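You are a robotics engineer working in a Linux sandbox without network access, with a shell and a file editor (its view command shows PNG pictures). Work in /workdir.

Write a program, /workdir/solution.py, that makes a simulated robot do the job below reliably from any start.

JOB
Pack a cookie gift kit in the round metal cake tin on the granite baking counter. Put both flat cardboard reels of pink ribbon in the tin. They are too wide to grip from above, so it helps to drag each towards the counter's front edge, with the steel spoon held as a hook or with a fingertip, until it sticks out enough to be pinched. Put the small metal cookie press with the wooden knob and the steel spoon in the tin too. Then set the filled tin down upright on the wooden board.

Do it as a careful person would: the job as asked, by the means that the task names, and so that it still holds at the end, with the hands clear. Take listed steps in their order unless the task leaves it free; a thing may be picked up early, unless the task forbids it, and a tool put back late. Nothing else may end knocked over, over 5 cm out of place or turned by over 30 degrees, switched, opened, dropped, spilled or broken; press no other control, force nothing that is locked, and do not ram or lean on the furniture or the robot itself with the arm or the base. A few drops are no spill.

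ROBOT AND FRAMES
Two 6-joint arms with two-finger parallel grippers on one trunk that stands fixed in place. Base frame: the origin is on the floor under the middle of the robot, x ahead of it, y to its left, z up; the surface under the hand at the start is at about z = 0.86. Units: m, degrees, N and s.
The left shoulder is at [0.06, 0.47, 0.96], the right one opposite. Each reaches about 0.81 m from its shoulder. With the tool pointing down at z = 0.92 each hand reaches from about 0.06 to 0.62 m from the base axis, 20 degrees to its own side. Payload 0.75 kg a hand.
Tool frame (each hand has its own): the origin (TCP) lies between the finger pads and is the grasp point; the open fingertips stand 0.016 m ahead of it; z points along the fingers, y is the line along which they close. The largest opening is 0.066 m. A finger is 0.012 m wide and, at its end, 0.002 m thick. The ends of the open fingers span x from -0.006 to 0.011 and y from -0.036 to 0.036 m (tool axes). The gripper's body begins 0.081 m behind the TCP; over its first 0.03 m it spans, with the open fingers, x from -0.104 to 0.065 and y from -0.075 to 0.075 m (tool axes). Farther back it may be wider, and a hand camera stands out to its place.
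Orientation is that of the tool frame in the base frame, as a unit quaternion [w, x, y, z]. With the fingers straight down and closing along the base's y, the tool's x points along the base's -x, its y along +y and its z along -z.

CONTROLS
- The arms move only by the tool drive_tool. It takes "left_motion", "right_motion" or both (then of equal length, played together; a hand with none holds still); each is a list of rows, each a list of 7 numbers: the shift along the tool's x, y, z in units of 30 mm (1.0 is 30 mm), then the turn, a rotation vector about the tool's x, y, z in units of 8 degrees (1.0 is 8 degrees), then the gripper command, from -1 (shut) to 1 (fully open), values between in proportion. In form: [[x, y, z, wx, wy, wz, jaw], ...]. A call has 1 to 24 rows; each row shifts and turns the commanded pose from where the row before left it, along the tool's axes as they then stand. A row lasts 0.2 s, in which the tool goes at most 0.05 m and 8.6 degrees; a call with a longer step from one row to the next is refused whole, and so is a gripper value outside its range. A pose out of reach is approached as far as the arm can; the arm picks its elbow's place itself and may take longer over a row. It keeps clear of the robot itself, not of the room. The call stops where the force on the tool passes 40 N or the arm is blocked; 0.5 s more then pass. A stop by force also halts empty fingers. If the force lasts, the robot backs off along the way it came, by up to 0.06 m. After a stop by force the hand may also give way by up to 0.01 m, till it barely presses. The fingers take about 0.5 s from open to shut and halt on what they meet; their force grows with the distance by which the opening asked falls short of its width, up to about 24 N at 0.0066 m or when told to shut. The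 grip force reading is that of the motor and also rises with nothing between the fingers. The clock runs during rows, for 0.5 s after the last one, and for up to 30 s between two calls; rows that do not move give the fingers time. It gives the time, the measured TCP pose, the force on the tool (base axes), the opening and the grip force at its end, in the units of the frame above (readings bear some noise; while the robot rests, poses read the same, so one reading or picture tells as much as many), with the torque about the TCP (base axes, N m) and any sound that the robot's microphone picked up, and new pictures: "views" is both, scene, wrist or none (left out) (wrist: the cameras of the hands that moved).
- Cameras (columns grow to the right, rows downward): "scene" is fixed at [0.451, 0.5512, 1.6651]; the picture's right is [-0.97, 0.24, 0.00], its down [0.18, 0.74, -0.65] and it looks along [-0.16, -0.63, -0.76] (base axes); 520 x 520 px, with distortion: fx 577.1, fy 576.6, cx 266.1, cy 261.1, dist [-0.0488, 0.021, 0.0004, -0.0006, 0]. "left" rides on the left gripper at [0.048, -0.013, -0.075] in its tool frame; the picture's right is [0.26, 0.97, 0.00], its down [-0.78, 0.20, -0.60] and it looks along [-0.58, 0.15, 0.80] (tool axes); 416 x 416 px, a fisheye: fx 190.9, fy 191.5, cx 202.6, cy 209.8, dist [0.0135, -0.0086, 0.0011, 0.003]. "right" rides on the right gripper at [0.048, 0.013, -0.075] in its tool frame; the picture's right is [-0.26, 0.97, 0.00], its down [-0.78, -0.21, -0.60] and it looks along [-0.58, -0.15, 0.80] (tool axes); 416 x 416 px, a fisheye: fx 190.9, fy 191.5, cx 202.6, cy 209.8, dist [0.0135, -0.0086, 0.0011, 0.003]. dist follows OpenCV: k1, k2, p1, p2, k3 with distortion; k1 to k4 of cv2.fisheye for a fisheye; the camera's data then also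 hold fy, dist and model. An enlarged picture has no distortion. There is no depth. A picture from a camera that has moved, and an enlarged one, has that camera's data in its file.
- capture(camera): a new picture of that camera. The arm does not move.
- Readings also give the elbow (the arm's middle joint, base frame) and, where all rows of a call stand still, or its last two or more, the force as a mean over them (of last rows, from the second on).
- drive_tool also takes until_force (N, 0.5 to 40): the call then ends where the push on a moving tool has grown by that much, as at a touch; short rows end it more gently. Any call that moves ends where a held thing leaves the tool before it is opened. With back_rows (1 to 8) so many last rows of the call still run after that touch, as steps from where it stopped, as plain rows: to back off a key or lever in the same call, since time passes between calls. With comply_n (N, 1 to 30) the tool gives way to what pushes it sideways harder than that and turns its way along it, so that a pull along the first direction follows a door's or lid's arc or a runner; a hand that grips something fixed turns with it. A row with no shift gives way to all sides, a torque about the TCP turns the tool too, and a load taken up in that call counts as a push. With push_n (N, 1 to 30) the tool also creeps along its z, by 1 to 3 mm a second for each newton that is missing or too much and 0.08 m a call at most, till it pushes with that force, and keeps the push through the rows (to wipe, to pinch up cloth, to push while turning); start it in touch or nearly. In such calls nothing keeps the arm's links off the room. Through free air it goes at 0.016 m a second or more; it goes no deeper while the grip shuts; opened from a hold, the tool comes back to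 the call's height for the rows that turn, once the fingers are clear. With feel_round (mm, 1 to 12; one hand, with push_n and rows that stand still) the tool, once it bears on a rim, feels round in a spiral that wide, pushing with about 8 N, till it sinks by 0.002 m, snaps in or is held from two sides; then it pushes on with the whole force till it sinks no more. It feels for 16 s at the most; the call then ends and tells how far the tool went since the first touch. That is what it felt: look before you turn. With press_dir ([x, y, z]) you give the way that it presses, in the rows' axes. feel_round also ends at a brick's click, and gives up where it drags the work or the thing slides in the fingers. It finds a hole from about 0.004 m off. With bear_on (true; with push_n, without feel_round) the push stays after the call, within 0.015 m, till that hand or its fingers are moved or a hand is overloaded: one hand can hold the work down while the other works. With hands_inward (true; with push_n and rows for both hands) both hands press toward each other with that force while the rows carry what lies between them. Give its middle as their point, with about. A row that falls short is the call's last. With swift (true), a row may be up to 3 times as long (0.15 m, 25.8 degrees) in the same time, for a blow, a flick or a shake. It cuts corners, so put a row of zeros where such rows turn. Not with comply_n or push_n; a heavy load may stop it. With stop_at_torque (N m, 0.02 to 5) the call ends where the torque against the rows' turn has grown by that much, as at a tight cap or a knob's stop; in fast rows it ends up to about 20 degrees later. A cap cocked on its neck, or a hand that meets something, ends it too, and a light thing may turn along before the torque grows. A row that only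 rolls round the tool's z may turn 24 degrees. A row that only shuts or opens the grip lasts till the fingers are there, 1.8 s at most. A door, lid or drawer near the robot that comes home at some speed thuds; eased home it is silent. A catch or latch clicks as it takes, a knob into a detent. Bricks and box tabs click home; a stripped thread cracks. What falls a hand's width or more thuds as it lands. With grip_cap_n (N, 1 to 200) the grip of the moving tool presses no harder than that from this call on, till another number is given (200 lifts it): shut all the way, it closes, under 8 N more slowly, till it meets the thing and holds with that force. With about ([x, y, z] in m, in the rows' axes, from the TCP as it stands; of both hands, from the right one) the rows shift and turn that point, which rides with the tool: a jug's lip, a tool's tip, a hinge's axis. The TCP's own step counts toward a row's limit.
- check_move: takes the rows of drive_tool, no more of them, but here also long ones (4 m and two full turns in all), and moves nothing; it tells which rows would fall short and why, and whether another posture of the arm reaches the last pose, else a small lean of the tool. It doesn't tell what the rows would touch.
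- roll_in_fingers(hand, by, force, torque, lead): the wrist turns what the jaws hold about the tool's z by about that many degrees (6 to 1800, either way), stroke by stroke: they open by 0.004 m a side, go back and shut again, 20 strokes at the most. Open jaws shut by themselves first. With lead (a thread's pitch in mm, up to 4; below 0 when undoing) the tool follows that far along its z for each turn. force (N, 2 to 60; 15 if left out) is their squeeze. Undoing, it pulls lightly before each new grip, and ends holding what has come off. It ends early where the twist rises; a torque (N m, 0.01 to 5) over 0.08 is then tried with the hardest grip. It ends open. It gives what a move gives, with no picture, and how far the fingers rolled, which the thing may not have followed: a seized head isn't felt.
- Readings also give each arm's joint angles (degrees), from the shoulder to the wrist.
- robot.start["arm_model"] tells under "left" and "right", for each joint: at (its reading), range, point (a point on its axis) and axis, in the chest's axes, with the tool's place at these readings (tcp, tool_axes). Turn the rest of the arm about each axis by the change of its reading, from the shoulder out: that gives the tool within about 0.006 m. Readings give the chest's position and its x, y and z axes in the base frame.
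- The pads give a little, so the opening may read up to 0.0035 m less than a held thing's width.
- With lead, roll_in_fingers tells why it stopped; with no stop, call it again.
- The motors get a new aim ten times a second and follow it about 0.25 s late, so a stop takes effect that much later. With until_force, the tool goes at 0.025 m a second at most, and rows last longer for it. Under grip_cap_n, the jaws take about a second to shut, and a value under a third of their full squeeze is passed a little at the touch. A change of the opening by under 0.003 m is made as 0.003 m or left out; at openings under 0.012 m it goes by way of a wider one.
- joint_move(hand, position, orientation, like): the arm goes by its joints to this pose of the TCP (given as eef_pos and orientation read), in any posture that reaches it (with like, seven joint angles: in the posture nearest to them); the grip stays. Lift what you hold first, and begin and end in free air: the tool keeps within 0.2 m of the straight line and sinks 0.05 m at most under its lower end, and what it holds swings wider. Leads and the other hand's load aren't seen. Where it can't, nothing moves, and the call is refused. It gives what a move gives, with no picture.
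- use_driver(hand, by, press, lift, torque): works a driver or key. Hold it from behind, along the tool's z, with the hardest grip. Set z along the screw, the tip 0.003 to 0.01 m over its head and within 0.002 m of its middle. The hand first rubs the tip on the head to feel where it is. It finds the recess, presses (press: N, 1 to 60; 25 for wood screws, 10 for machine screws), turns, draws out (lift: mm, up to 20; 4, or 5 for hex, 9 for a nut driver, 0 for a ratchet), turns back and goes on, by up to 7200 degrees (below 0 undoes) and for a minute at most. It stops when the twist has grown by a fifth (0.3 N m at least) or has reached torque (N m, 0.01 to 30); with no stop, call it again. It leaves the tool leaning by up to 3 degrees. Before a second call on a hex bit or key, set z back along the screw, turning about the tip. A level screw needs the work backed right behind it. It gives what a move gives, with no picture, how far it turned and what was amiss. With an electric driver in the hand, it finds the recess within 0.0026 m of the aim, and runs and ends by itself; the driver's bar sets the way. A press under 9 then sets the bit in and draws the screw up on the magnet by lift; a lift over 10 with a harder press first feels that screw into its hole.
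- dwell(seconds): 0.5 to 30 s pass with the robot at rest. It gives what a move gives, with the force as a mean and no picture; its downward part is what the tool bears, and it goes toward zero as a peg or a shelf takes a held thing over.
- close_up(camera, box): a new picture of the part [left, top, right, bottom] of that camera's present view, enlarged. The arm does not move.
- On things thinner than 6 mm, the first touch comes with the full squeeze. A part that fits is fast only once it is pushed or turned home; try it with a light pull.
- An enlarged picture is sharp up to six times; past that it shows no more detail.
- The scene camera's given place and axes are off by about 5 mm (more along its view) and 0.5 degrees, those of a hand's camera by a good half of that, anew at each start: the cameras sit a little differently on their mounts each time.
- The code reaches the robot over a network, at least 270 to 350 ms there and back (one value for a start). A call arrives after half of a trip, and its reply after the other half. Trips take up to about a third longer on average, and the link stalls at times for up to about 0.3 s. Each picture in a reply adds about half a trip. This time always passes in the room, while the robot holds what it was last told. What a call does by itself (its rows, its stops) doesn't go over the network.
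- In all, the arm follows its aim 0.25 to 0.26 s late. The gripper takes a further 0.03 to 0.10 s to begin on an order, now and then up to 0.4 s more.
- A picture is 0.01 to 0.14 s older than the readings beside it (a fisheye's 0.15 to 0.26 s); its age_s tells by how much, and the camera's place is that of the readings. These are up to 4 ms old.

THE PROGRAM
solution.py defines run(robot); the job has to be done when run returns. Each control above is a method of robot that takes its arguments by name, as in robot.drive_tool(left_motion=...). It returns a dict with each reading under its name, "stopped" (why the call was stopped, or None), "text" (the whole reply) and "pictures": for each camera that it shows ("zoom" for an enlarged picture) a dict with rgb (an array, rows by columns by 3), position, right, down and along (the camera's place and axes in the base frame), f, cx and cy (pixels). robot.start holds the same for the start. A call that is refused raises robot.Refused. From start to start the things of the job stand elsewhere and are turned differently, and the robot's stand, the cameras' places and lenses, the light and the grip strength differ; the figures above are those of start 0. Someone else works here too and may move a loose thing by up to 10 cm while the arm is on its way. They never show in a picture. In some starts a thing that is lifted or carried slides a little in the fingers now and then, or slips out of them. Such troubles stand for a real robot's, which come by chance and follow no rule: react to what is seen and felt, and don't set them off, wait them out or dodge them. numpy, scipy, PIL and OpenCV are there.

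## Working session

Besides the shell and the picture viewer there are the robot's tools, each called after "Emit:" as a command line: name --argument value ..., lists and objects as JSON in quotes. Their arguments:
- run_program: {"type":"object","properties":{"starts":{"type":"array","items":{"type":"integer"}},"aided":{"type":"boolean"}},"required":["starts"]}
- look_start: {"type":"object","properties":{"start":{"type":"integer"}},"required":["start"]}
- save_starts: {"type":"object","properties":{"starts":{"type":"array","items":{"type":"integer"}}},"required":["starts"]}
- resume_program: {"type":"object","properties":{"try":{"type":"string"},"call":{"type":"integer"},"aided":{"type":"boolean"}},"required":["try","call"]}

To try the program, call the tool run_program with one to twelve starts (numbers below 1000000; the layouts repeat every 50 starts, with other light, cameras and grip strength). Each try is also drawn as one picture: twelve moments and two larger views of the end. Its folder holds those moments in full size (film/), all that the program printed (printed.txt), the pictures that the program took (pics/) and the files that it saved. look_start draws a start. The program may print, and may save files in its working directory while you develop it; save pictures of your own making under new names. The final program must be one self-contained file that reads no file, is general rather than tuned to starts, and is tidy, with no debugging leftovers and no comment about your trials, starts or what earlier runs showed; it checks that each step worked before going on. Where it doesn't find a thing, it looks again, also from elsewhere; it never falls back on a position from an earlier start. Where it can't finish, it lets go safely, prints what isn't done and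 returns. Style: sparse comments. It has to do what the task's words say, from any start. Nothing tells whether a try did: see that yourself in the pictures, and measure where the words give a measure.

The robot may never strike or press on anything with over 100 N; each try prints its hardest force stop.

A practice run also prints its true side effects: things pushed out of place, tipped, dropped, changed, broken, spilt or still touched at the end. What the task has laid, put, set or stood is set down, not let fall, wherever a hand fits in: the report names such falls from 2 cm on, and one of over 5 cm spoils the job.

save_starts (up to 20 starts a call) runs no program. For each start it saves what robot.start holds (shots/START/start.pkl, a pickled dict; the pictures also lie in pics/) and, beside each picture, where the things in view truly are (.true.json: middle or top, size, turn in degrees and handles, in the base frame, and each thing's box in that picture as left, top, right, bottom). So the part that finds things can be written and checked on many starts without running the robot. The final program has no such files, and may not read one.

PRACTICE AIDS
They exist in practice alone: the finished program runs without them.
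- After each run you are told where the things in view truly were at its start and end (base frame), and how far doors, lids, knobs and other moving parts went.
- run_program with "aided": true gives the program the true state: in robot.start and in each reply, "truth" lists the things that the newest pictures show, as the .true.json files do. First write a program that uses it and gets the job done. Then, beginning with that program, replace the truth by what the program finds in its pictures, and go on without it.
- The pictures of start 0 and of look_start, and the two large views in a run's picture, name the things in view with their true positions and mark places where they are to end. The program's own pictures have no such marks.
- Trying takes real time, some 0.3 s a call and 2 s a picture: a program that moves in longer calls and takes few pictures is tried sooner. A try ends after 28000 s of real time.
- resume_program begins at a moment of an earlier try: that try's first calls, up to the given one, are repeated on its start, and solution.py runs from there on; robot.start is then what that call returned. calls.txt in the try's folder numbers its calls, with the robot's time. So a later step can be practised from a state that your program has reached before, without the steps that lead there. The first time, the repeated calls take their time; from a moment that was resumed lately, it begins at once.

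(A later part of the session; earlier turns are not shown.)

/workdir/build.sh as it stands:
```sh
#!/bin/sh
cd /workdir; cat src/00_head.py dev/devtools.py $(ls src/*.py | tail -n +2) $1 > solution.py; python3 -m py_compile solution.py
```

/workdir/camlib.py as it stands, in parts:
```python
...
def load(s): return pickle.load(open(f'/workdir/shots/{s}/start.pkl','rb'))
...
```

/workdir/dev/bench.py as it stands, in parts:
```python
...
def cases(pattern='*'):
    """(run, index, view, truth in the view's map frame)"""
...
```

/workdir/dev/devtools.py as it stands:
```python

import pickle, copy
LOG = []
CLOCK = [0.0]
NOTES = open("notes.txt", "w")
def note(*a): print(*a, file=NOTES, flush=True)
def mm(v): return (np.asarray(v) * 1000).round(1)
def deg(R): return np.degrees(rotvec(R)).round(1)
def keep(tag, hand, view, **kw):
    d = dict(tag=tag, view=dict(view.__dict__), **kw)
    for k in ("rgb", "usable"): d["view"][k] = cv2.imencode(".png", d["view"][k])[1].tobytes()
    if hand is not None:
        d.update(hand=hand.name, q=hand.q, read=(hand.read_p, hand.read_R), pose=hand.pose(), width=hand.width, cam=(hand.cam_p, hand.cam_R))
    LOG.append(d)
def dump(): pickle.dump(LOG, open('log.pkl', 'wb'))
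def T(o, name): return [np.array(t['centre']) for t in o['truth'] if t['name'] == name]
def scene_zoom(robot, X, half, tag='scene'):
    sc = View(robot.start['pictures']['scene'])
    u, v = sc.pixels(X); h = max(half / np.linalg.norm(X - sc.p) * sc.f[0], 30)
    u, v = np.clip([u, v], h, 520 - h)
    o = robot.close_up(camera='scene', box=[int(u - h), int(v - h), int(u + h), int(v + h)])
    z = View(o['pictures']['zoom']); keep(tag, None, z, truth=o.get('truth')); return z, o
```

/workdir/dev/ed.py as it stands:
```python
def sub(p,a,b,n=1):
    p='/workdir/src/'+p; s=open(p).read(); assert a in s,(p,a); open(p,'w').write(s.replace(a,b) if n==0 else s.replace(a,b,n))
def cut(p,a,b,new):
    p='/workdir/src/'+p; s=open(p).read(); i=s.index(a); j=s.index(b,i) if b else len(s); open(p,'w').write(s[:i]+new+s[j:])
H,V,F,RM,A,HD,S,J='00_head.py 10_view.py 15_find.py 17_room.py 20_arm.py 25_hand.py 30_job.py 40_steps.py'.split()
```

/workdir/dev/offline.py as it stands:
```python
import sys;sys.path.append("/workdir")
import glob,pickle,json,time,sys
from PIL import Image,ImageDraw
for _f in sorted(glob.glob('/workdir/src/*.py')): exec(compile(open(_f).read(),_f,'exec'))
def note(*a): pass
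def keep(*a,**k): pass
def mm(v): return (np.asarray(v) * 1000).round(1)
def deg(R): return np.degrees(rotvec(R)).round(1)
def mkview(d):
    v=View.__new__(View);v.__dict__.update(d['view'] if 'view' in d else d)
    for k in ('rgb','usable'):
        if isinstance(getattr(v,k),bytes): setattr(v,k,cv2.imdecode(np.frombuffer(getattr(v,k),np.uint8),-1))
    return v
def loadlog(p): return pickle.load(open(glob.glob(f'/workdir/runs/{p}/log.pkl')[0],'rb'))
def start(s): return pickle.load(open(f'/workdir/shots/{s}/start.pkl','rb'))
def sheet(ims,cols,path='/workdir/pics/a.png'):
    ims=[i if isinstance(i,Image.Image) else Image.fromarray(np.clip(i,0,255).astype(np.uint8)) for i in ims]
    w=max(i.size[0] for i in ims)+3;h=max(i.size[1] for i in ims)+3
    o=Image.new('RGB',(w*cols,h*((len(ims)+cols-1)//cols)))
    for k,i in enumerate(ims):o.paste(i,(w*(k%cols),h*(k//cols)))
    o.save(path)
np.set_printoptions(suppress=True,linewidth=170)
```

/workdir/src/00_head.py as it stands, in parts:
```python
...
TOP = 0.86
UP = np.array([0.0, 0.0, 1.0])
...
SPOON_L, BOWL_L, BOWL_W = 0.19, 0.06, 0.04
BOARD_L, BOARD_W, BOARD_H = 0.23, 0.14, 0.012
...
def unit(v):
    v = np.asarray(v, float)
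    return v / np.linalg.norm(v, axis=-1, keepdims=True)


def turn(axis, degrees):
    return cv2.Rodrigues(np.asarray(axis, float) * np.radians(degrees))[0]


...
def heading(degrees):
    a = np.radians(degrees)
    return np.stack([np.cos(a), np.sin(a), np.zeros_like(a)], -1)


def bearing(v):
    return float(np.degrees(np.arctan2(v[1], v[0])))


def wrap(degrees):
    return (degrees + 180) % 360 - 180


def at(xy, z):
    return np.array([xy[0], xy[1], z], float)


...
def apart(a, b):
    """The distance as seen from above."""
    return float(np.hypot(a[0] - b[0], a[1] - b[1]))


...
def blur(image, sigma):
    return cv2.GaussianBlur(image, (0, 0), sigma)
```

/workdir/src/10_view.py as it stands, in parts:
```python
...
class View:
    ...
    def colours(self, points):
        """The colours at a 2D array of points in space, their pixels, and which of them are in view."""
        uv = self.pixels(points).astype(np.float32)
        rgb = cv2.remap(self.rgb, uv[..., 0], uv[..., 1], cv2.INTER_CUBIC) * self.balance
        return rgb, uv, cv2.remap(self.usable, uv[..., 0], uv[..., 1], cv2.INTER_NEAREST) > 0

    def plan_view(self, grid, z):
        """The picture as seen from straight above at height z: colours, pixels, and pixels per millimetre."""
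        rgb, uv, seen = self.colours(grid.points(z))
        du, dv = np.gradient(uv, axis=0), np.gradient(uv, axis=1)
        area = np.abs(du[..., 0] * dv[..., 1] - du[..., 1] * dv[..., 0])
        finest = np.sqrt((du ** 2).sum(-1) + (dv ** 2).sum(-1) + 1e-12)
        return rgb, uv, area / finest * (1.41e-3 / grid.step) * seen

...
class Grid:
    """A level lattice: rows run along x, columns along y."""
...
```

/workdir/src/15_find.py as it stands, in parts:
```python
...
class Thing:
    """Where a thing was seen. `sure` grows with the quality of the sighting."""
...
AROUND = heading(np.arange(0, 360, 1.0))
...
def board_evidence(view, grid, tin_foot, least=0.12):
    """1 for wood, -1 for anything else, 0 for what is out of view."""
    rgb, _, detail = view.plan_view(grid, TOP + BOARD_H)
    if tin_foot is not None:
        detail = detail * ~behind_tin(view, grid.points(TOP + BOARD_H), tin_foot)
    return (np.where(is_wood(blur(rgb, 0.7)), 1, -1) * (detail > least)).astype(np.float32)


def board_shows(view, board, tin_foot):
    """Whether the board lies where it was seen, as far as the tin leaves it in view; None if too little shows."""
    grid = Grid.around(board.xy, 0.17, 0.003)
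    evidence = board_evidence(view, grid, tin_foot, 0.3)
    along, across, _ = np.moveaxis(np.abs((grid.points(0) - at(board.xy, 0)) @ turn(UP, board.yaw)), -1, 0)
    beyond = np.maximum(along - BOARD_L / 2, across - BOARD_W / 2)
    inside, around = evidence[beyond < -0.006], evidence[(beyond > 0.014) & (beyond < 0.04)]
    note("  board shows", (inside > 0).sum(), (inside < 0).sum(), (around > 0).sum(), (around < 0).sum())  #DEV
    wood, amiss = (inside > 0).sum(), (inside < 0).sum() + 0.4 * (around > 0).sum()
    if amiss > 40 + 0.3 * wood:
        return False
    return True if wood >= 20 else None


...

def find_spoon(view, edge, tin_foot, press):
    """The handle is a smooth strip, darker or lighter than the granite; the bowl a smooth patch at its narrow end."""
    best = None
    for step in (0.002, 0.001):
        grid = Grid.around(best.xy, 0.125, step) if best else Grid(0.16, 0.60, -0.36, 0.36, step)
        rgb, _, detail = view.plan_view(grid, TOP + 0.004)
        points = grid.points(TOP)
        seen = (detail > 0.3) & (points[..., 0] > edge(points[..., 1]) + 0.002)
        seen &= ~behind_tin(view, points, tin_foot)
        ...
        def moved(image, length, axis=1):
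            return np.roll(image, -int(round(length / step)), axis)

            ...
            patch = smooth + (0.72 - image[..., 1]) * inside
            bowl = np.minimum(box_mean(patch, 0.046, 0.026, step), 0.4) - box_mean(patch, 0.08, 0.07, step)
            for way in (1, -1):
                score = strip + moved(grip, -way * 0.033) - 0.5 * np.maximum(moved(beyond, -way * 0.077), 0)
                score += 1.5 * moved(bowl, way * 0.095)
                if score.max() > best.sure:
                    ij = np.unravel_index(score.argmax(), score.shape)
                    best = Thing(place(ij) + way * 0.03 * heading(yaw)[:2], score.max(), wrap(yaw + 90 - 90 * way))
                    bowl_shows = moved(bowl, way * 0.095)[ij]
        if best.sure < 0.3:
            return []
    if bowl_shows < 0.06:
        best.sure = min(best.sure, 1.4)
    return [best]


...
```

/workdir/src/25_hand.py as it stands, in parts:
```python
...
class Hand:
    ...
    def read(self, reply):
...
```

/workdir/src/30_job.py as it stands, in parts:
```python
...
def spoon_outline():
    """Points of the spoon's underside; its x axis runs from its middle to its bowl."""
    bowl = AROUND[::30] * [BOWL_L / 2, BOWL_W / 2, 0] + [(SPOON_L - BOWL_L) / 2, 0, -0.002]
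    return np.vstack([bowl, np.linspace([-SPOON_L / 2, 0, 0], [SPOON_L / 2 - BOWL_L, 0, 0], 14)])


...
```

```bash
cd /workdir && cat dev/bench.py; cat > dev/bs.py <<'E'
exec(open('/workdir/dev/bench.py').read())
import re
cache='/workdir/dev/spoon_cases.pkl'
if len(sys.argv)>1:
    C=[]
    for run,k,v,T in cases(sys.argv[1]):
        if not v.located: continue
        line=[l for l in open(f'/workdir/runs/{run}/notes.txt') if l.startswith('survey')][0]
        edge=np.poly1d([float(x) for x in re.search(r'\[(.*?)\]',line).group(1).split()])
        sp=T.get('spoon',[None])[0]; tin=T.get('tin',[None])[0]; pr=T.get('press',[None])[0]
        if sp is None or sp['z']>0.866: continue
        vis=v.colours((at(sp['xy'],TOP)+spoon_outline()@turn(UP,sp['yaw']).T)[:,None])[2].mean()
        if vis<0.5: continue
        foot=at(tin['xy'],TOP) if tin else np.array([2,2,TOP])
        f=find_spoon(v,edge,foot,pr and Thing(pr['xy']))
        if f and f[0].sure>1.2: C.append((run,k,v.__dict__,edge.c,foot,pr,sp,f[0].__dict__))
    pickle.dump(C,open(cache,'wb')); print(len(C))
E
time python3 dev/bs.py '01[4678]*'
```

```text
exec(open('/workdir/dev/offline.py').read())
import os
def cases(pattern='*'):
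    """(run, index, view, truth in the view's map frame)"""
    for f in sorted(glob.glob(f'/workdir/runs/{pattern}/log.pkl')):
        run=f.split('/')[-2]
        if int(run[:3])<6: continue
        L=pickle.load(open(f,'rb'))
        looks=[(k,d) for k,d in enumerate(L) if d['tag']=='look' and d.get('truth') and 'balance' in d['view']]
        if not looks: continue
        cache=f'/workdir/runs/{run}/frame.pkl'
        if not os.path.exists(cache):
            A,B=[],[]
            for k,d in looks:
                v=mkview(d)
                if not v.located: continue
                for name,found in (('reel',[t for t in find_reels(v,lambda xy:TOP) if t.sure>0.15]),('press',[t for t in find_press(v,lambda xy:TOP) if t.sure>0.18])):
                    for t in found:
                        for x in d['truth']:
                            if name in x['name'] and apart(x['centre'],t.xy)<0.025 and abs(x['centre'][2]-(0.871 if name=='reel' else 0.88))<0.002:
                                A.append(x['centre'][:2]); B.append(t.xy)
            A,B=np.array(A),np.array(B)
            if len(A)<3: continue
            a,b=A@[1,1j],B@[1,1j]
            s=1+((b-b.mean()-(a-a.mean()))*np.conj(a-a.mean())).sum()/((abs(a-a.mean())**2).sum()+0.003)
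            pickle.dump((s,b.mean()-s*a.mean()),open(cache,'wb'))
        s,o=pickle.load(open(cache,'rb'))
        known={}
        for k,d in looks:
            T={}
            for x in d['truth']:
                if 'centre' in x:
                    z=s*(x['centre'][0]+1j*x['centre'][1])+o
                    T.setdefault(x['name'].split()[-1],[]).append(dict(x,xy=np.array([z.real,z.imag]),z=x['centre'][2]))
            v=mkview(d)
            if run[:3]=="006": v.adapt()
            yield run,k,v,T
def visible(v,xy,r,z):
    return v.colours((at(xy,z)+r*AROUND[::5])[:,None])[2].mean()
185
real	5m26.830s
user	7m25.644s
sys	0m14.970s
```

```bash
cd /workdir && cat > dev/t2.py <<'E'
exec(open('/workdir/dev/offline.py').read())
C=pickle.load(open('/workdir/dev/spoon_cases.pkl','rb'))
def fit_bowl(view, spoon, z=0.005, wg=1.0, we=1.0, wide=8):
    frame = turn(UP, spoon.yaw)
    along, across = np.mgrid[-66:67, -40:41] * 0.001
    middle = at(spoon.xy, TOP + z) + (SPOON_L - BOWL_L) / 2 * frame[:, 0]
    rgb, _, seen = view.colours(middle + np.dstack([along, across]) @ frame[:, :2].T)
    grey = blur(np.sqrt(np.maximum(rgb.mean(-1), 1)), 0.8)
    slopes = np.dstack(np.gradient(grey))
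    fine = np.abs(grey - blur(grey, 2))
    fine = np.minimum(fine / np.percentile(fine, 60), 1)
    ways = AROUND[:, :2][np.r_[0:160:4, 204:360:4]]
    rim, normal = ways * [BOWL_L / 2, BOWL_W / 2] * 1e3, unit(ways / [BOWL_L, BOWL_W])
    shifts = np.array(list(itertools.product(range(-26, 27), range(-wide, wide+1))))
    def read(image, out):
        i, j = np.moveaxis(np.rint(shifts[:, None] + rim + out * normal + [66, 40]).astype(int), -1, 0)
        return image[i, j]
    s = read(slopes, 0)
    edge = np.tanh(np.abs((s * normal).sum(-1)) - 2 * np.abs((s * normal[:, ::-1] * [-1, 1]).sum(-1)))
    score = we*np.maximum(edge,0) + wg*((read(fine, 4) + read(fine, 7)) - (read(fine, -4) + read(fine, -7)))/2
    score = (score * read(seen, 0)).mean(1)
    b = shifts[score.argmax()] * 1e-3
    bowl = middle + frame[:, :2] @ b
    yaw = spoon.yaw + np.degrees(np.arctan2(b[1], 0.095 + b[0]))
    return Thing(bowl - (SPOON_L - BOWL_L) / 2 * heading(yaw), spoon.sure, yaw), score.max()
def err(t,sp):
    d=at(t.xy-sp['xy'],0)@turn(UP,sp['yaw']); return [d[0]*1e3,d[1]*1e3,wrap(t.yaw-sp['yaw'])]
base=np.array([err(Thing(c[7]['xy'],0,c[7]['yaw']),c[6]) for c in C]); ok=(np.abs(base[:,0])<35)&(np.abs(base[:,1])<15)&(np.abs(base[:,2])<15)
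def rep(E): print(np.median(E[ok],0).round(1), *[np.percentile(np.abs(E[ok]),p,axis=0).round(1) for p in (50,90,97,100)])
print(ok.sum(),len(ok)); rep(base)
print([(c[0],c[1],round(c[7]['sure'],2),b.round().tolist()) for c,b,o in zip(C,base,ok) if not o])
for kw in (dict(),dict(wg=0),dict(we=0),dict(wg=0.5),dict(z=0.003),dict(z=0.008)):
    R=[fit_bowl(mkview(c[2]),Thing(c[7]['xy'],c[7]['sure'],c[7]['yaw']),**kw) for c in C]
    E=np.array([err(r[0],c[6]) for r,c in zip(R,C)]); print(kw); rep(E)
    S=np.array([r[1] for r in R]); print('  score ok',np.percentile(S[ok],[0,2,10,50]).round(2),'bad',S[~ok].round(2))
    if not kw: print([(c[0],c[1],round(s,2),e.round().tolist()) for c,e,o,s in zip(C,E,ok,S) if o and (abs(e[0])>6 or abs(e[2])>3)])
E
python3 dev/t2.py
```

```text
165 185
[ 3.7 -1.6 -0.8] [3.9 1.9 1.2] [12.   4.2  2.8] [18.7  4.9  3.5] [24.8  8.   4.8]
[('014_start12', 25, 1.4, [-62.0, 2.0, 176.0]), ('016_start13', 5, 1.4, [-57.0, -1.0, 179.0]), ('016_start13', 8, 1.66, [-73.0, -5.0, -178.0]), ('016_start13', 24, 1.5, [-71.0, -348.0, 4.0]), ('016_start13', 30, 1.4, [-64.0, -4.0, -179.0]), ('016_start14', 7, 1.32, [48.0, 5.0, 4.0]), ('016_start14', 24, 1.4, [-70.0, 7.0, 175.0]), ('016_start16', 17, 1.28, [-83.0, -4.0, -176.0]), ('016_start16', 47, 1.28, [-63.0, -4.0, -176.0]), ('016_start17', 26, 1.62, [-60.0, -4.0, -178.0]), ('016_start18', 30, 1.51, [-151.0, -32.0, -178.0]), ('017_start23', 25, 1.4, [-65.0, 2.0, 177.0]), ('017_start25', 23, 1.4, [-65.0, 2.0, 177.0]), ('017_start25', 33, 1.23, [36.0, -1.0, -1.0]), ('017_start27', 14, 1.51, [-61.0, -2.0, 179.0]), ('018_start24', 27, 1.4, [-66.0, 0.0, 178.0]), ('018_start28', 4, 1.32, [-62.0, 4.0, 175.0]), ('018_start28', 19, 1.35, [-173.0, -28.0, -2.0]), ('018_start31', 32, 1.4, [-71.0, -3.0, -180.0]), ('018_start32',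 21, 1.29, [56.0, -1.0, -4.0])]
{}
[-0.1 -1.2  0.2] [2.  1.7 0.7] [9.5 3.6 4.6] [18.   4.2  7.1] [28.3  6.8  9. ]
  score ok [0.09 0.15 0.25 0.59] bad [0.25 0.25 0.3  0.42 0.25 0.1  0.14 0.25 0.23 0.35 0.38 0.22 0.21 0.34 0.29 0.25 0.21 0.11 0.26 0.22]
[('014_start12', 12, np.float64(0.18), [-20.0, -3.0, -8.0]), ('014_start12', 22, np.float64(0.18), [-25.0, -4.0, -9.0]), ('016_start13', 12, np.float64(0.4), [7.0, -1.0, 1.0]), ('016_start13', 31, np.float64(0.57), [7.0, -7.0, 5.0]), ('016_start14', 12, np.float64(0.24), [-13.0, -1.0, -4.0]), ('016_start14', 20, np.float64(0.26), [-10.0, -2.0, -7.0]), ('017_start23', 12, np.float64(0.24), [-4.0, -6.0, -4.0]), ('017_start23', 22, np.float64(0.29), [-11.0, -6.0, -7.0]), ('017_start24', 20, np.float64(0.21), [-4.0, -3.0, -4.0]), ('017_start25', 5, np.float64(0.18), [-12.0, -0.0, 3.0]), ('017_start25', 12, np.float64(0.13), [-7.0, -3.0, -5.0]), ('017_start25', 20, np.float64(0.09), [-22.0, -2.0, -8.0]), ('017_start25', 26, np.float64(0.29), [-7.0, -3.0, -6.0]), ('017_start25', 27, np.float64(0.26), [-21.0, -2.0, -7.0]), ('017_start27', 39, np.float64(0.36), [13.0, 2.0, 6.0]), ('018_start24', 22, np.float64(0.23), [-9.0, -2.0, -6.0]), ('018_start24', 31, np.float64(0.19), [-12.0, 1.0, 4.0]), ('018_start28', 1, np.float64(0.14), [-18.0, -0.0, 5.0]), ('018_start28', 5, np.float64(0.43), [13.0, -1.0, 0.0]), ('018_start28', 12, np.float64(0.38), [11.0, -4.0, -4.0]), ('018_start29', 14, np.float64(0.25), [-17.0, -3.0, -7.0]), ('018_start29', 24, np.float64(0.23), [-8.0, -3.0, -5.0]), ('018_start30', 25, np.float64(0.68), [-5.0, 6.0, -5.0]), ('018_start31', 12, np.float64(0.17), [-13.0, -4.0, -6.0]), ('018_start31', 22, np.float64(0.25), [-10.0, -4.0, -7.0]), ('018_start32', 8, np.float64(0.22), [28.0, -4.0, -3.0])]
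{'wg': 0}
[ 0.7 -1.3  0.1] [2.2 1.6 0.7] [5.3 3.4 2.2] [7.9 4.3 4.8] [32.4  7.1  5.7]
  score ok [0.05 0.1  0.18 0.46] bad [0.18 0.17 0.18 0.24 0.18 0.05 0.09 0.15 0.2  0.25 0.13 0.18 0.18 0.17 0.17 0.18 0.15 0.07 0.24 0.09]
{'we': 0}
[-1.2 -1.2 -0.4] [6.8 1.8 2.3] [19.6  4.   6.7] [25.7  5.9  8.3] [33.   7.2  9.3]
  score ok [0.01 0.1  0.15 0.24] bad [0.14 0.14 0.2  0.25 0.15 0.08 0.1  0.15 0.12 0.24 0.29 0.13 0.11 0.27 0.18 0.1  0.12 0.06 0.13 0.17]
{'wg': 0.5}
[ 0.  -1.3  0.1] [2.1 1.7 0.7] [6.9 3.4 3.5] [12.7  4.1  5.7] [32.3  7.1  8.4]
  score ok [0.06 0.12 0.19 0.5 ] bad [0.2  0.19 0.23 0.32 0.19 0.06 0.1  0.19 0.19 0.29 0.24 0.18 0.17 0.22 0.22 0.22 0.18 0.09 0.24 0.15]
{'z': 0.003}
[ 0.4 -1.3  0.1] [2.3 1.8 0.9] [7.7 3.8 4.7] [16.9  4.8  7.8] [28.3  7.1  8.9]
  score ok [0.07 0.14 0.24 0.6 ] bad [0.26 0.29 0.31 0.43 0.29 0.09 0.12 0.26 0.22 0.35 0.32 0.21 0.18 0.32 0.27 0.26 0.19 0.1  0.27 0.21]
{'z': 0.008}
[-0.2 -1.1  0.2] [1.8 1.7 0.8] [12.2  3.5  4. ] [19.8  4.5  6.3] [28.4  7.7  9.1]
  score ok [0.08 0.17 0.24 0.54] bad [0.26 0.27 0.31 0.49 0.26 0.11 0.12 0.26 0.24 0.35 0.42 0.2  0.21 0.34 0.3  0.25 0.21 0.12 0.26 0.22]
```

```bash
cd /workdir && cat > dev/t3.py <<'E'
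src=open('/workdir/dev/t2.py').read().split("for kw in")[0]; exec(src)
R=[fit_bowl(mkview(c[2]),Thing(c[7]['xy'],c[7]['sure'],c[7]['yaw']),wg=0) for c in C]
E=np.array([err(r[0],c[6]) for r,c in zip(R,C)]); S=np.array([r[1] for r in R]); U=np.array([c[7]['sure'] for c in C])
for lo,hi in ((0,.15),(.15,.2),(.2,.26),(.26,.32),(.32,.45),(.45,1)):
    m=(S>=lo)&(S<hi); g=m&ok
    print(lo,hi,'n',g.sum(),'bad',(m&~ok).sum(),'sure',np.percentile(U[g],[0,50,100]).round(2),'base',np.percentile(np.abs(base[g]),[50,100],axis=0).round(1).tolist(),'new',np.percentile(np.abs(E[g]),[50,100],axis=0).round(1).tolist())
runs=sorted({c[0] for c in C})
for r in runs:
    print(r,[(c[1],round(u,2),round(s,2),'' if o else 'BAD') for c,u,s,o in zip(C,U.tolist(),S.tolist(),ok) if c[0]==r and (c[1]<7 or s<0.26 and u>1.5)])
E
python3 dev/t3.py | tail -n +4 | sed "s/, '')/)/g"
```

```text
0 0.15 n 11 bad 6 sure [1.34 1.4  1.69] base [[1.2, 1.6, 1.5], [6.7, 4.2, 3.2]] new [[5.8, 2.9, 4.3], [32.4, 5.7, 5.7]]
0.15 0.2 n 11 bad 10 sure [1.4  1.52 2.08] base [[2.2, 1.9, 1.8], [6.4, 5.0, 3.5]] new [[3.9, 1.6, 1.4], [5.4, 4.4, 4.7]]
0.2 0.26 n 11 bad 4 sure [1.23 1.67 1.99] base [[5.9, 2.7, 1.8], [12.3, 5.1, 3.2]] new [[4.0, 2.4, 1.2], [8.1, 5.1, 5.6]]
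0.26 0.32 n 7 bad 0 sure [1.42 1.81 2.04] base [[5.9, 1.6, 1.0], [19.7, 2.9, 1.8]] new [[3.9, 1.3, 0.2], [6.9, 2.2, 1.1]]
0.32 0.45 n 38 bad 0 sure [1.26 1.74 2.08] base [[3.9, 2.3, 1.0], [22.6, 8.0, 4.8]] new [[2.2, 1.7, 0.9], [12.9, 7.1, 4.8]]
0.45 1 n 87 bad 0 sure [1.21 1.72 2.11] base [[3.9, 2.1, 1.2], [24.8, 5.5, 4.2]] new [[1.5, 1.5, 0.6], [5.4, 4.3, 2.6]]
014_start12 [(0, 1.79, 0.51), (2, 1.66, 0.46), (5, 1.65, 0.46)]
014_start15 [(0, 1.94, 0.29), (1, 1.83, 0.75), (2, 1.79, 0.37), (5, 1.98, 0.51)]
014_start8 [(0, 1.88, 0.63), (2, 1.69, 0.72), (5, 1.48, 0.54)]
016_start13 [(0, 1.84, 0.49), (2, 1.81, 0.42), (5, 1.4, 0.17, 'BAD'), (8, 1.66, 0.18, 'BAD'), (24, 1.5, 0.24, 'BAD')]
016_start14 [(0, 1.56, 0.39), (2, 1.48, 0.41), (5, 1.67, 0.48), (12, 1.5, 0.19), (20, 1.69, 0.24), (23, 1.52, 0.15)]
016_start16 [(0, 2.04, 0.46), (2, 1.96, 0.58), (5, 1.87, 0.48), (10, 1.83, 0.18)]
016_start17 [(0, 1.92, 0.63), (2, 1.66, 0.52), (5, 2.04, 0.31), (18, 1.84, 0.25), (26, 1.62, 0.25, 'BAD')]
016_start18 [(0, 1.4, 0.34), (2, 1.57, 0.39), (5, 1.68, 0.43), (30, 1.51, 0.13, 'BAD')]
016_start19 [(0, 1.8, 0.47), (2, 1.84, 0.61), (5, 1.52, 0.56)]
017_start20 [(0, 2.02, 0.62), (2, 1.88, 0.69), (5, 1.79, 0.69)]
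017_start21 [(0, 1.84, 0.53), (2, 1.85, 0.46), (5, 1.67, 0.22)]
017_start22 [(0, 1.9, 0.5), (2, 1.81, 0.58)]
017_start23 [(0, 1.85, 0.39), (2, 1.77, 0.51), (5, 1.57, 0.57), (12, 1.52, 0.19), (22, 1.62, 0.25)]
017_start24 [(0, 1.87, 0.37), (2, 1.69, 0.53), (5, 1.72, 0.48)]
017_start25 [(0, 1.62, 0.47), (2, 1.69, 0.59), (5, 1.4, 0.15), (27, 1.71, 0.18)]
017_start26 [(0, 1.8, 0.39), (2, 1.74, 0.46), (5, 1.92, 0.36)]
017_start27 [(0, 1.71, 0.47), (2, 1.81, 0.52), (5, 1.99, 0.34), (14, 1.51, 0.17, 'BAD'), (15, 2.08, 0.2), (16, 1.99, 0.22)]
018_start24 [(0, 1.81, 0.38), (2, 1.68, 0.54), (5, 1.69, 0.47), (31, 1.51, 0.13)]
018_start28 [(0, 1.98, 0.46), (1, 1.52, 0.09), (2, 1.7, 0.32), (4, 1.32, 0.15, 'BAD'), (5, 1.67, 0.26)]
018_start29 [(0, 1.57, 0.46), (2, 1.66, 0.55), (5, 1.7, 0.51), (14, 1.62, 0.17), (24, 1.64, 0.2)]
018_start30 [(0, 1.93, 0.43), (2, 1.81, 0.37)]
018_start31 [(0, 1.82, 0.34), (2, 1.7, 0.43), (5, 1.74, 0.57), (12, 1.65, 0.24), (22, 1.78, 0.26)]
018_start32 [(0, 1.97, 0.48), (2, 1.99, 0.56), (5, 2.08, 0.42), (7, 1.69, 0.15)]
```

```bash
cd /workdir && cat > /tmp/e.py <<'E'
exec(open('/workdir/dev/ed.py').read())
sub(F,'''def find_spoon(view, edge, tin_foot, press):''','''def fit_bowl(view, spoon):
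    """The spoon with its bowl laid on the oval edge that shows there, and how well that edge shows."""
    frame = turn(UP, spoon.yaw)[:, :2]
    middle = at(spoon.xy, TOP + 0.005) + (SPOON_L - BOWL_L) / 2 * frame[:, 0]
    rgb, _, seen = view.colours(middle + 0.001 * np.dstack(np.mgrid[-60:61, -30:31]) @ frame.T)
    slopes = np.dstack(np.gradient(blur(np.sqrt(np.maximum(rgb.mean(-1), 1)), 0.8))) * seen[..., None]
    ways = AROUND[np.r_[0:160:4, 204:360:4], :2]
    outline, normal = 500 * ways * [BOWL_L, BOWL_W], unit(ways / [BOWL_L, BOWL_W])
    shifts = np.array(list(itertools.product(range(-26, 27), range(-8, 9))))
    slope = slopes[tuple(np.rint(shifts[:, None] + outline + [60, 30]).astype(int).T)].swapaxes(0, 1)
    across, along = (np.abs((slope * way).sum(-1)) for way in (normal, normal[:, ::-1] * [-1, 1]))
    match = np.tanh(np.maximum(across - 2 * along, 0)).mean(1)
    shift = 0.001 * shifts[match.argmax()]
    yaw = spoon.yaw + bearing(shift + [SPOON_L / 2, 0])
    return Thing(middle + frame @ shift - (SPOON_L - BOWL_L) / 2 * heading(yaw), match.max(), yaw)


def find_spoon(view, edge, tin_foot, press):''')
sub(F,'''                    bowl_shows = moved(bowl, way * 0.095)[ij]
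''','')
sub(F,'''    if bowl_shows < 0.06:
        best.sure = min(best.sure, 1.4)
    return [best]
''','''    fitted = fit_bowl(view, best)
    best.raw = best.sure, fitted.sure  #DEV
    fitted.raw = best.raw  #DEV
    if fitted.sure < 0.27:
        best.sure = min(best.sure, 1.4)
        return [best]
    fitted.sure = best.sure + 0.5 * min(fitted.sure, 0.5)
    return [fitted]
''')
E
python3 /tmp/e.py; cat > dev/bs2.py <<'E'
exec(open('/workdir/dev/bench.py').read())
import re
rows=[]
for run,k,v,T in cases(sys.argv[1]):
    if not v.located: continue
    line=[l for l in open(f'/workdir/runs/{run}/notes.txt') if l.startswith('survey')][0]
    edge=np.poly1d([float(x) for x in re.search(r'\[(.*?)\]',line).group(1).split()])
    sp=T.get('spoon',[None])[0]; tin=T.get('tin',[None])[0]; pr=T.get('press',[None])[0]
    foot=at(tin['xy'],TOP) if tin else np.array([2,2,TOP])
    f=find_spoon(v,edge,foot,pr and Thing(pr['xy']))
    if f:
        good=bool(sp and sp['z']<0.866 and apart(sp['xy'],f[0].xy)<0.03 and abs(wrap(sp['yaw']-f[0].yaw))<10)
        rows.append((run,k,good,round(f[0].sure,2),*np.round(f[0].raw,2).tolist(),f[0].xy.round(2).tolist(),sp and round(sp['z'],2), sp and round(1e3*apart(sp['xy'],f[0].xy))))
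pickle.dump(rows,open(sys.argv[2],'wb'))
E
(OMP_NUM_THREADS=1 python3 dev/bs2.py '017*' /tmp/r1.pkl & OMP_NUM_THREADS=1 python3 dev/bs2.py '01[68]*' /tmp/r2.pkl; wait); python3 - <<'E'
import pickle,numpy as np
R=pickle.load(open('/tmp/r1.pkl','rb'))+pickle.load(open('/tmp/r2.pkl','rb'))
bad=[r for r in R if not r[2]]; good=[r for r in R if r[2]]
print(len(good),len(bad))
for r in sorted([r for r in bad if r[5]>=0.27],key=lambda r:-r[3])[:14]: print(r)
print('good confirmed',np.percentile([r[3] for r in good if r[5]>=0.27],[0,5,25,50,95]), np.percentile([r[8] for r in good if r[5]>=0.27],[50,90,100]))
E
```

```text
176 774
('016_start16', 57, False, 1.59, 1.45, 0.29, [0.23, 0.05], 0.88, 49)
('016_start16', 49, False, 1.53, 1.38, 0.31, [0.23, 0.05], 0.89, 28)
('018_start31', 13, False, 1.16, 1.01, 0.3, [0.22, -0.27], 0.86, 351)
('017_start25', 3, False, 1.11, 1.11, 0.27, [0.22, -0.3], 0.86, 426)
('018_start31', 39, False, 1.1, 0.95, 0.3, [0.27, 0.08], 0.91, 176)
('016_start19', 7, False, 1.05, 0.91, 0.28, [0.23, -0.16], 0.86, 282)
('017_start23', 18, False, 1.02, 0.88, 0.29, [0.4, -0.29], 0.86, 386)
('016_start14', 8, False, 0.98, 0.83, 0.3, [0.29, 0.01], 0.86, 56)
('018_start29', 8, False, 0.98, 0.8, 0.35, [0.31, 0.05], 0.86, 13)
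('017_start22', 1, False, 0.9, 0.73, 0.35, [0.33, -0.11], 0.86, 323)
('017_start23', 17, False, 0.88, 0.88, 0.27, [0.39, -0.28], 0.86, 367)
('018_start30', 39, False, 0.87, 0.87, 0.27, [0.25, 0.09], 0.91, 182)
('018_start32', 11, False, 0.8, 0.64, 0.31, [0.31, -0.13], 0.86, 255)
('016_start19', 12, False, 0.73, 0.56, 0.34, [0.39, -0.3], 0.86, 437)
good confirmed [1.03  1.444 1.79  1.95  2.24 ] [ 3.  5. 14.]
```

```bash
cd /workdir && cat > /tmp/e.py <<'E'
exec(open('/workdir/dev/ed.py').read())
sub(F,'''    best.raw = best.sure, fitted.sure  #DEV
    fitted.raw = best.raw  #DEV
''','')
cut(F,'''    inside, around = evidence[beyond < -0.006]''','''    if amiss > 40''','''    solid = cv2.morphologyEx((evidence > 0).astype(np.uint8), cv2.MORPH_OPEN, np.ones((4, 4)))
    inside, around = evidence[beyond < -0.006], solid[(beyond > 0.014) & (beyond < 0.04)]
    note("  board shows", (inside > 0).sum(), (inside < 0).sum(), around.sum())  #DEV
    wood, amiss = (inside > 0).sum(), (inside < 0).sum() + 0.4 * around.sum()
''')
E
python3 /tmp/e.py; sed -n 355,365p runs/017_start26/notes.txt | cut -c1-140; grep -h "board shows" runs/01[678]*/notes.txt | awk '{print $3,$4,$5}' | sort -k3 -n -r | head -8 | tr '\n' ';'
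```

```text
left look 49 81 pos [0.4585 0.1462 1.0313] surprise [ 0.1 -0.9  0.2] [-0.2 -0.  -0.3] hidden [ 3.7 -6.1  1.1] [-2.7 -0.9  1.7]
  seen tin [0.4819 0.1906] 0 0.23 gone 6.7
  seen reel [0.5106 0.2149] 0 0.17 gone 11.6
left move [0.3886 0.1773 1.0244] err [ 3.1  0.6 -2.3] [ 0.7 -0.3 -0. ] F [ 15.2 -15.8   5.6] w 0.0659 0.0
left look 50 105 pos [0.3918 0.1783 1.022 ] surprise [ 0.4  0.3 -0.1] [0.1 0.  0.3] hidden [ 4.5 -6.8  1.7] [-2.1 -0.8  2.5]
  seen tin [0.4812 0.1903] 0 0.05 gone 0.8
  seen reel [0.5107 0.2151] 0 0.17 gone 0.2
  seen press [0.4381 0.2207] 0 0.15 gone 20.8
  board shows 63 0 158 1642
TROUBLE the board does not show under the tin
right jaws 0.066 w 0.066 0.1 pos [ 0.0965 -0.2768  1.1242] F [-1.  -0.4  0.4]
63 0 158;68 0 103;49 0 98;38 0 96;44 0 68;102 20 62;26 0 29;90 0 27;
```

```bash
cd /workdir && cat > dev/t1.py <<'E'
exec(open('/workdir/dev/offline.py').read())
L=loadlog('017_start26'); v=mkview(L[50])
note=print
b=Thing((0.508,0.207),1,0); foot=at((0.4812,0.1903),TOP+BOARD_H)
print(board_shows(v,b,foot))
g=Grid.around(b.xy,0.17,0.003); ev=board_evidence(v,g,foot,0.3); rgb=v.plan_view(g,TOP+BOARD_H)[0]
sheet([v.rgb,cv2.resize(np.clip(rgb,0,255).astype(np.uint8)[::-1,::-1],(416,416)),cv2.resize(np.dstack([(ev*120+128).astype(np.uint8)[::-1,::-1]]*3),(416,416),interpolation=0)],3)
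E
python3 dev/t1.py
```

```text
  board shows 50 0 42
True
```

View /workdir/pics/a.png

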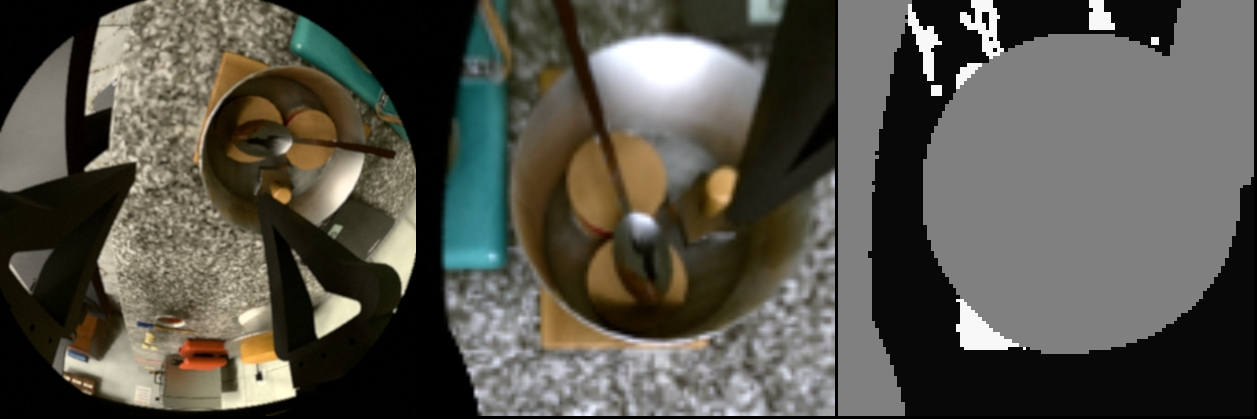

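```bash
cd /workdir && ./build.sh
```

```text
(no output)
```

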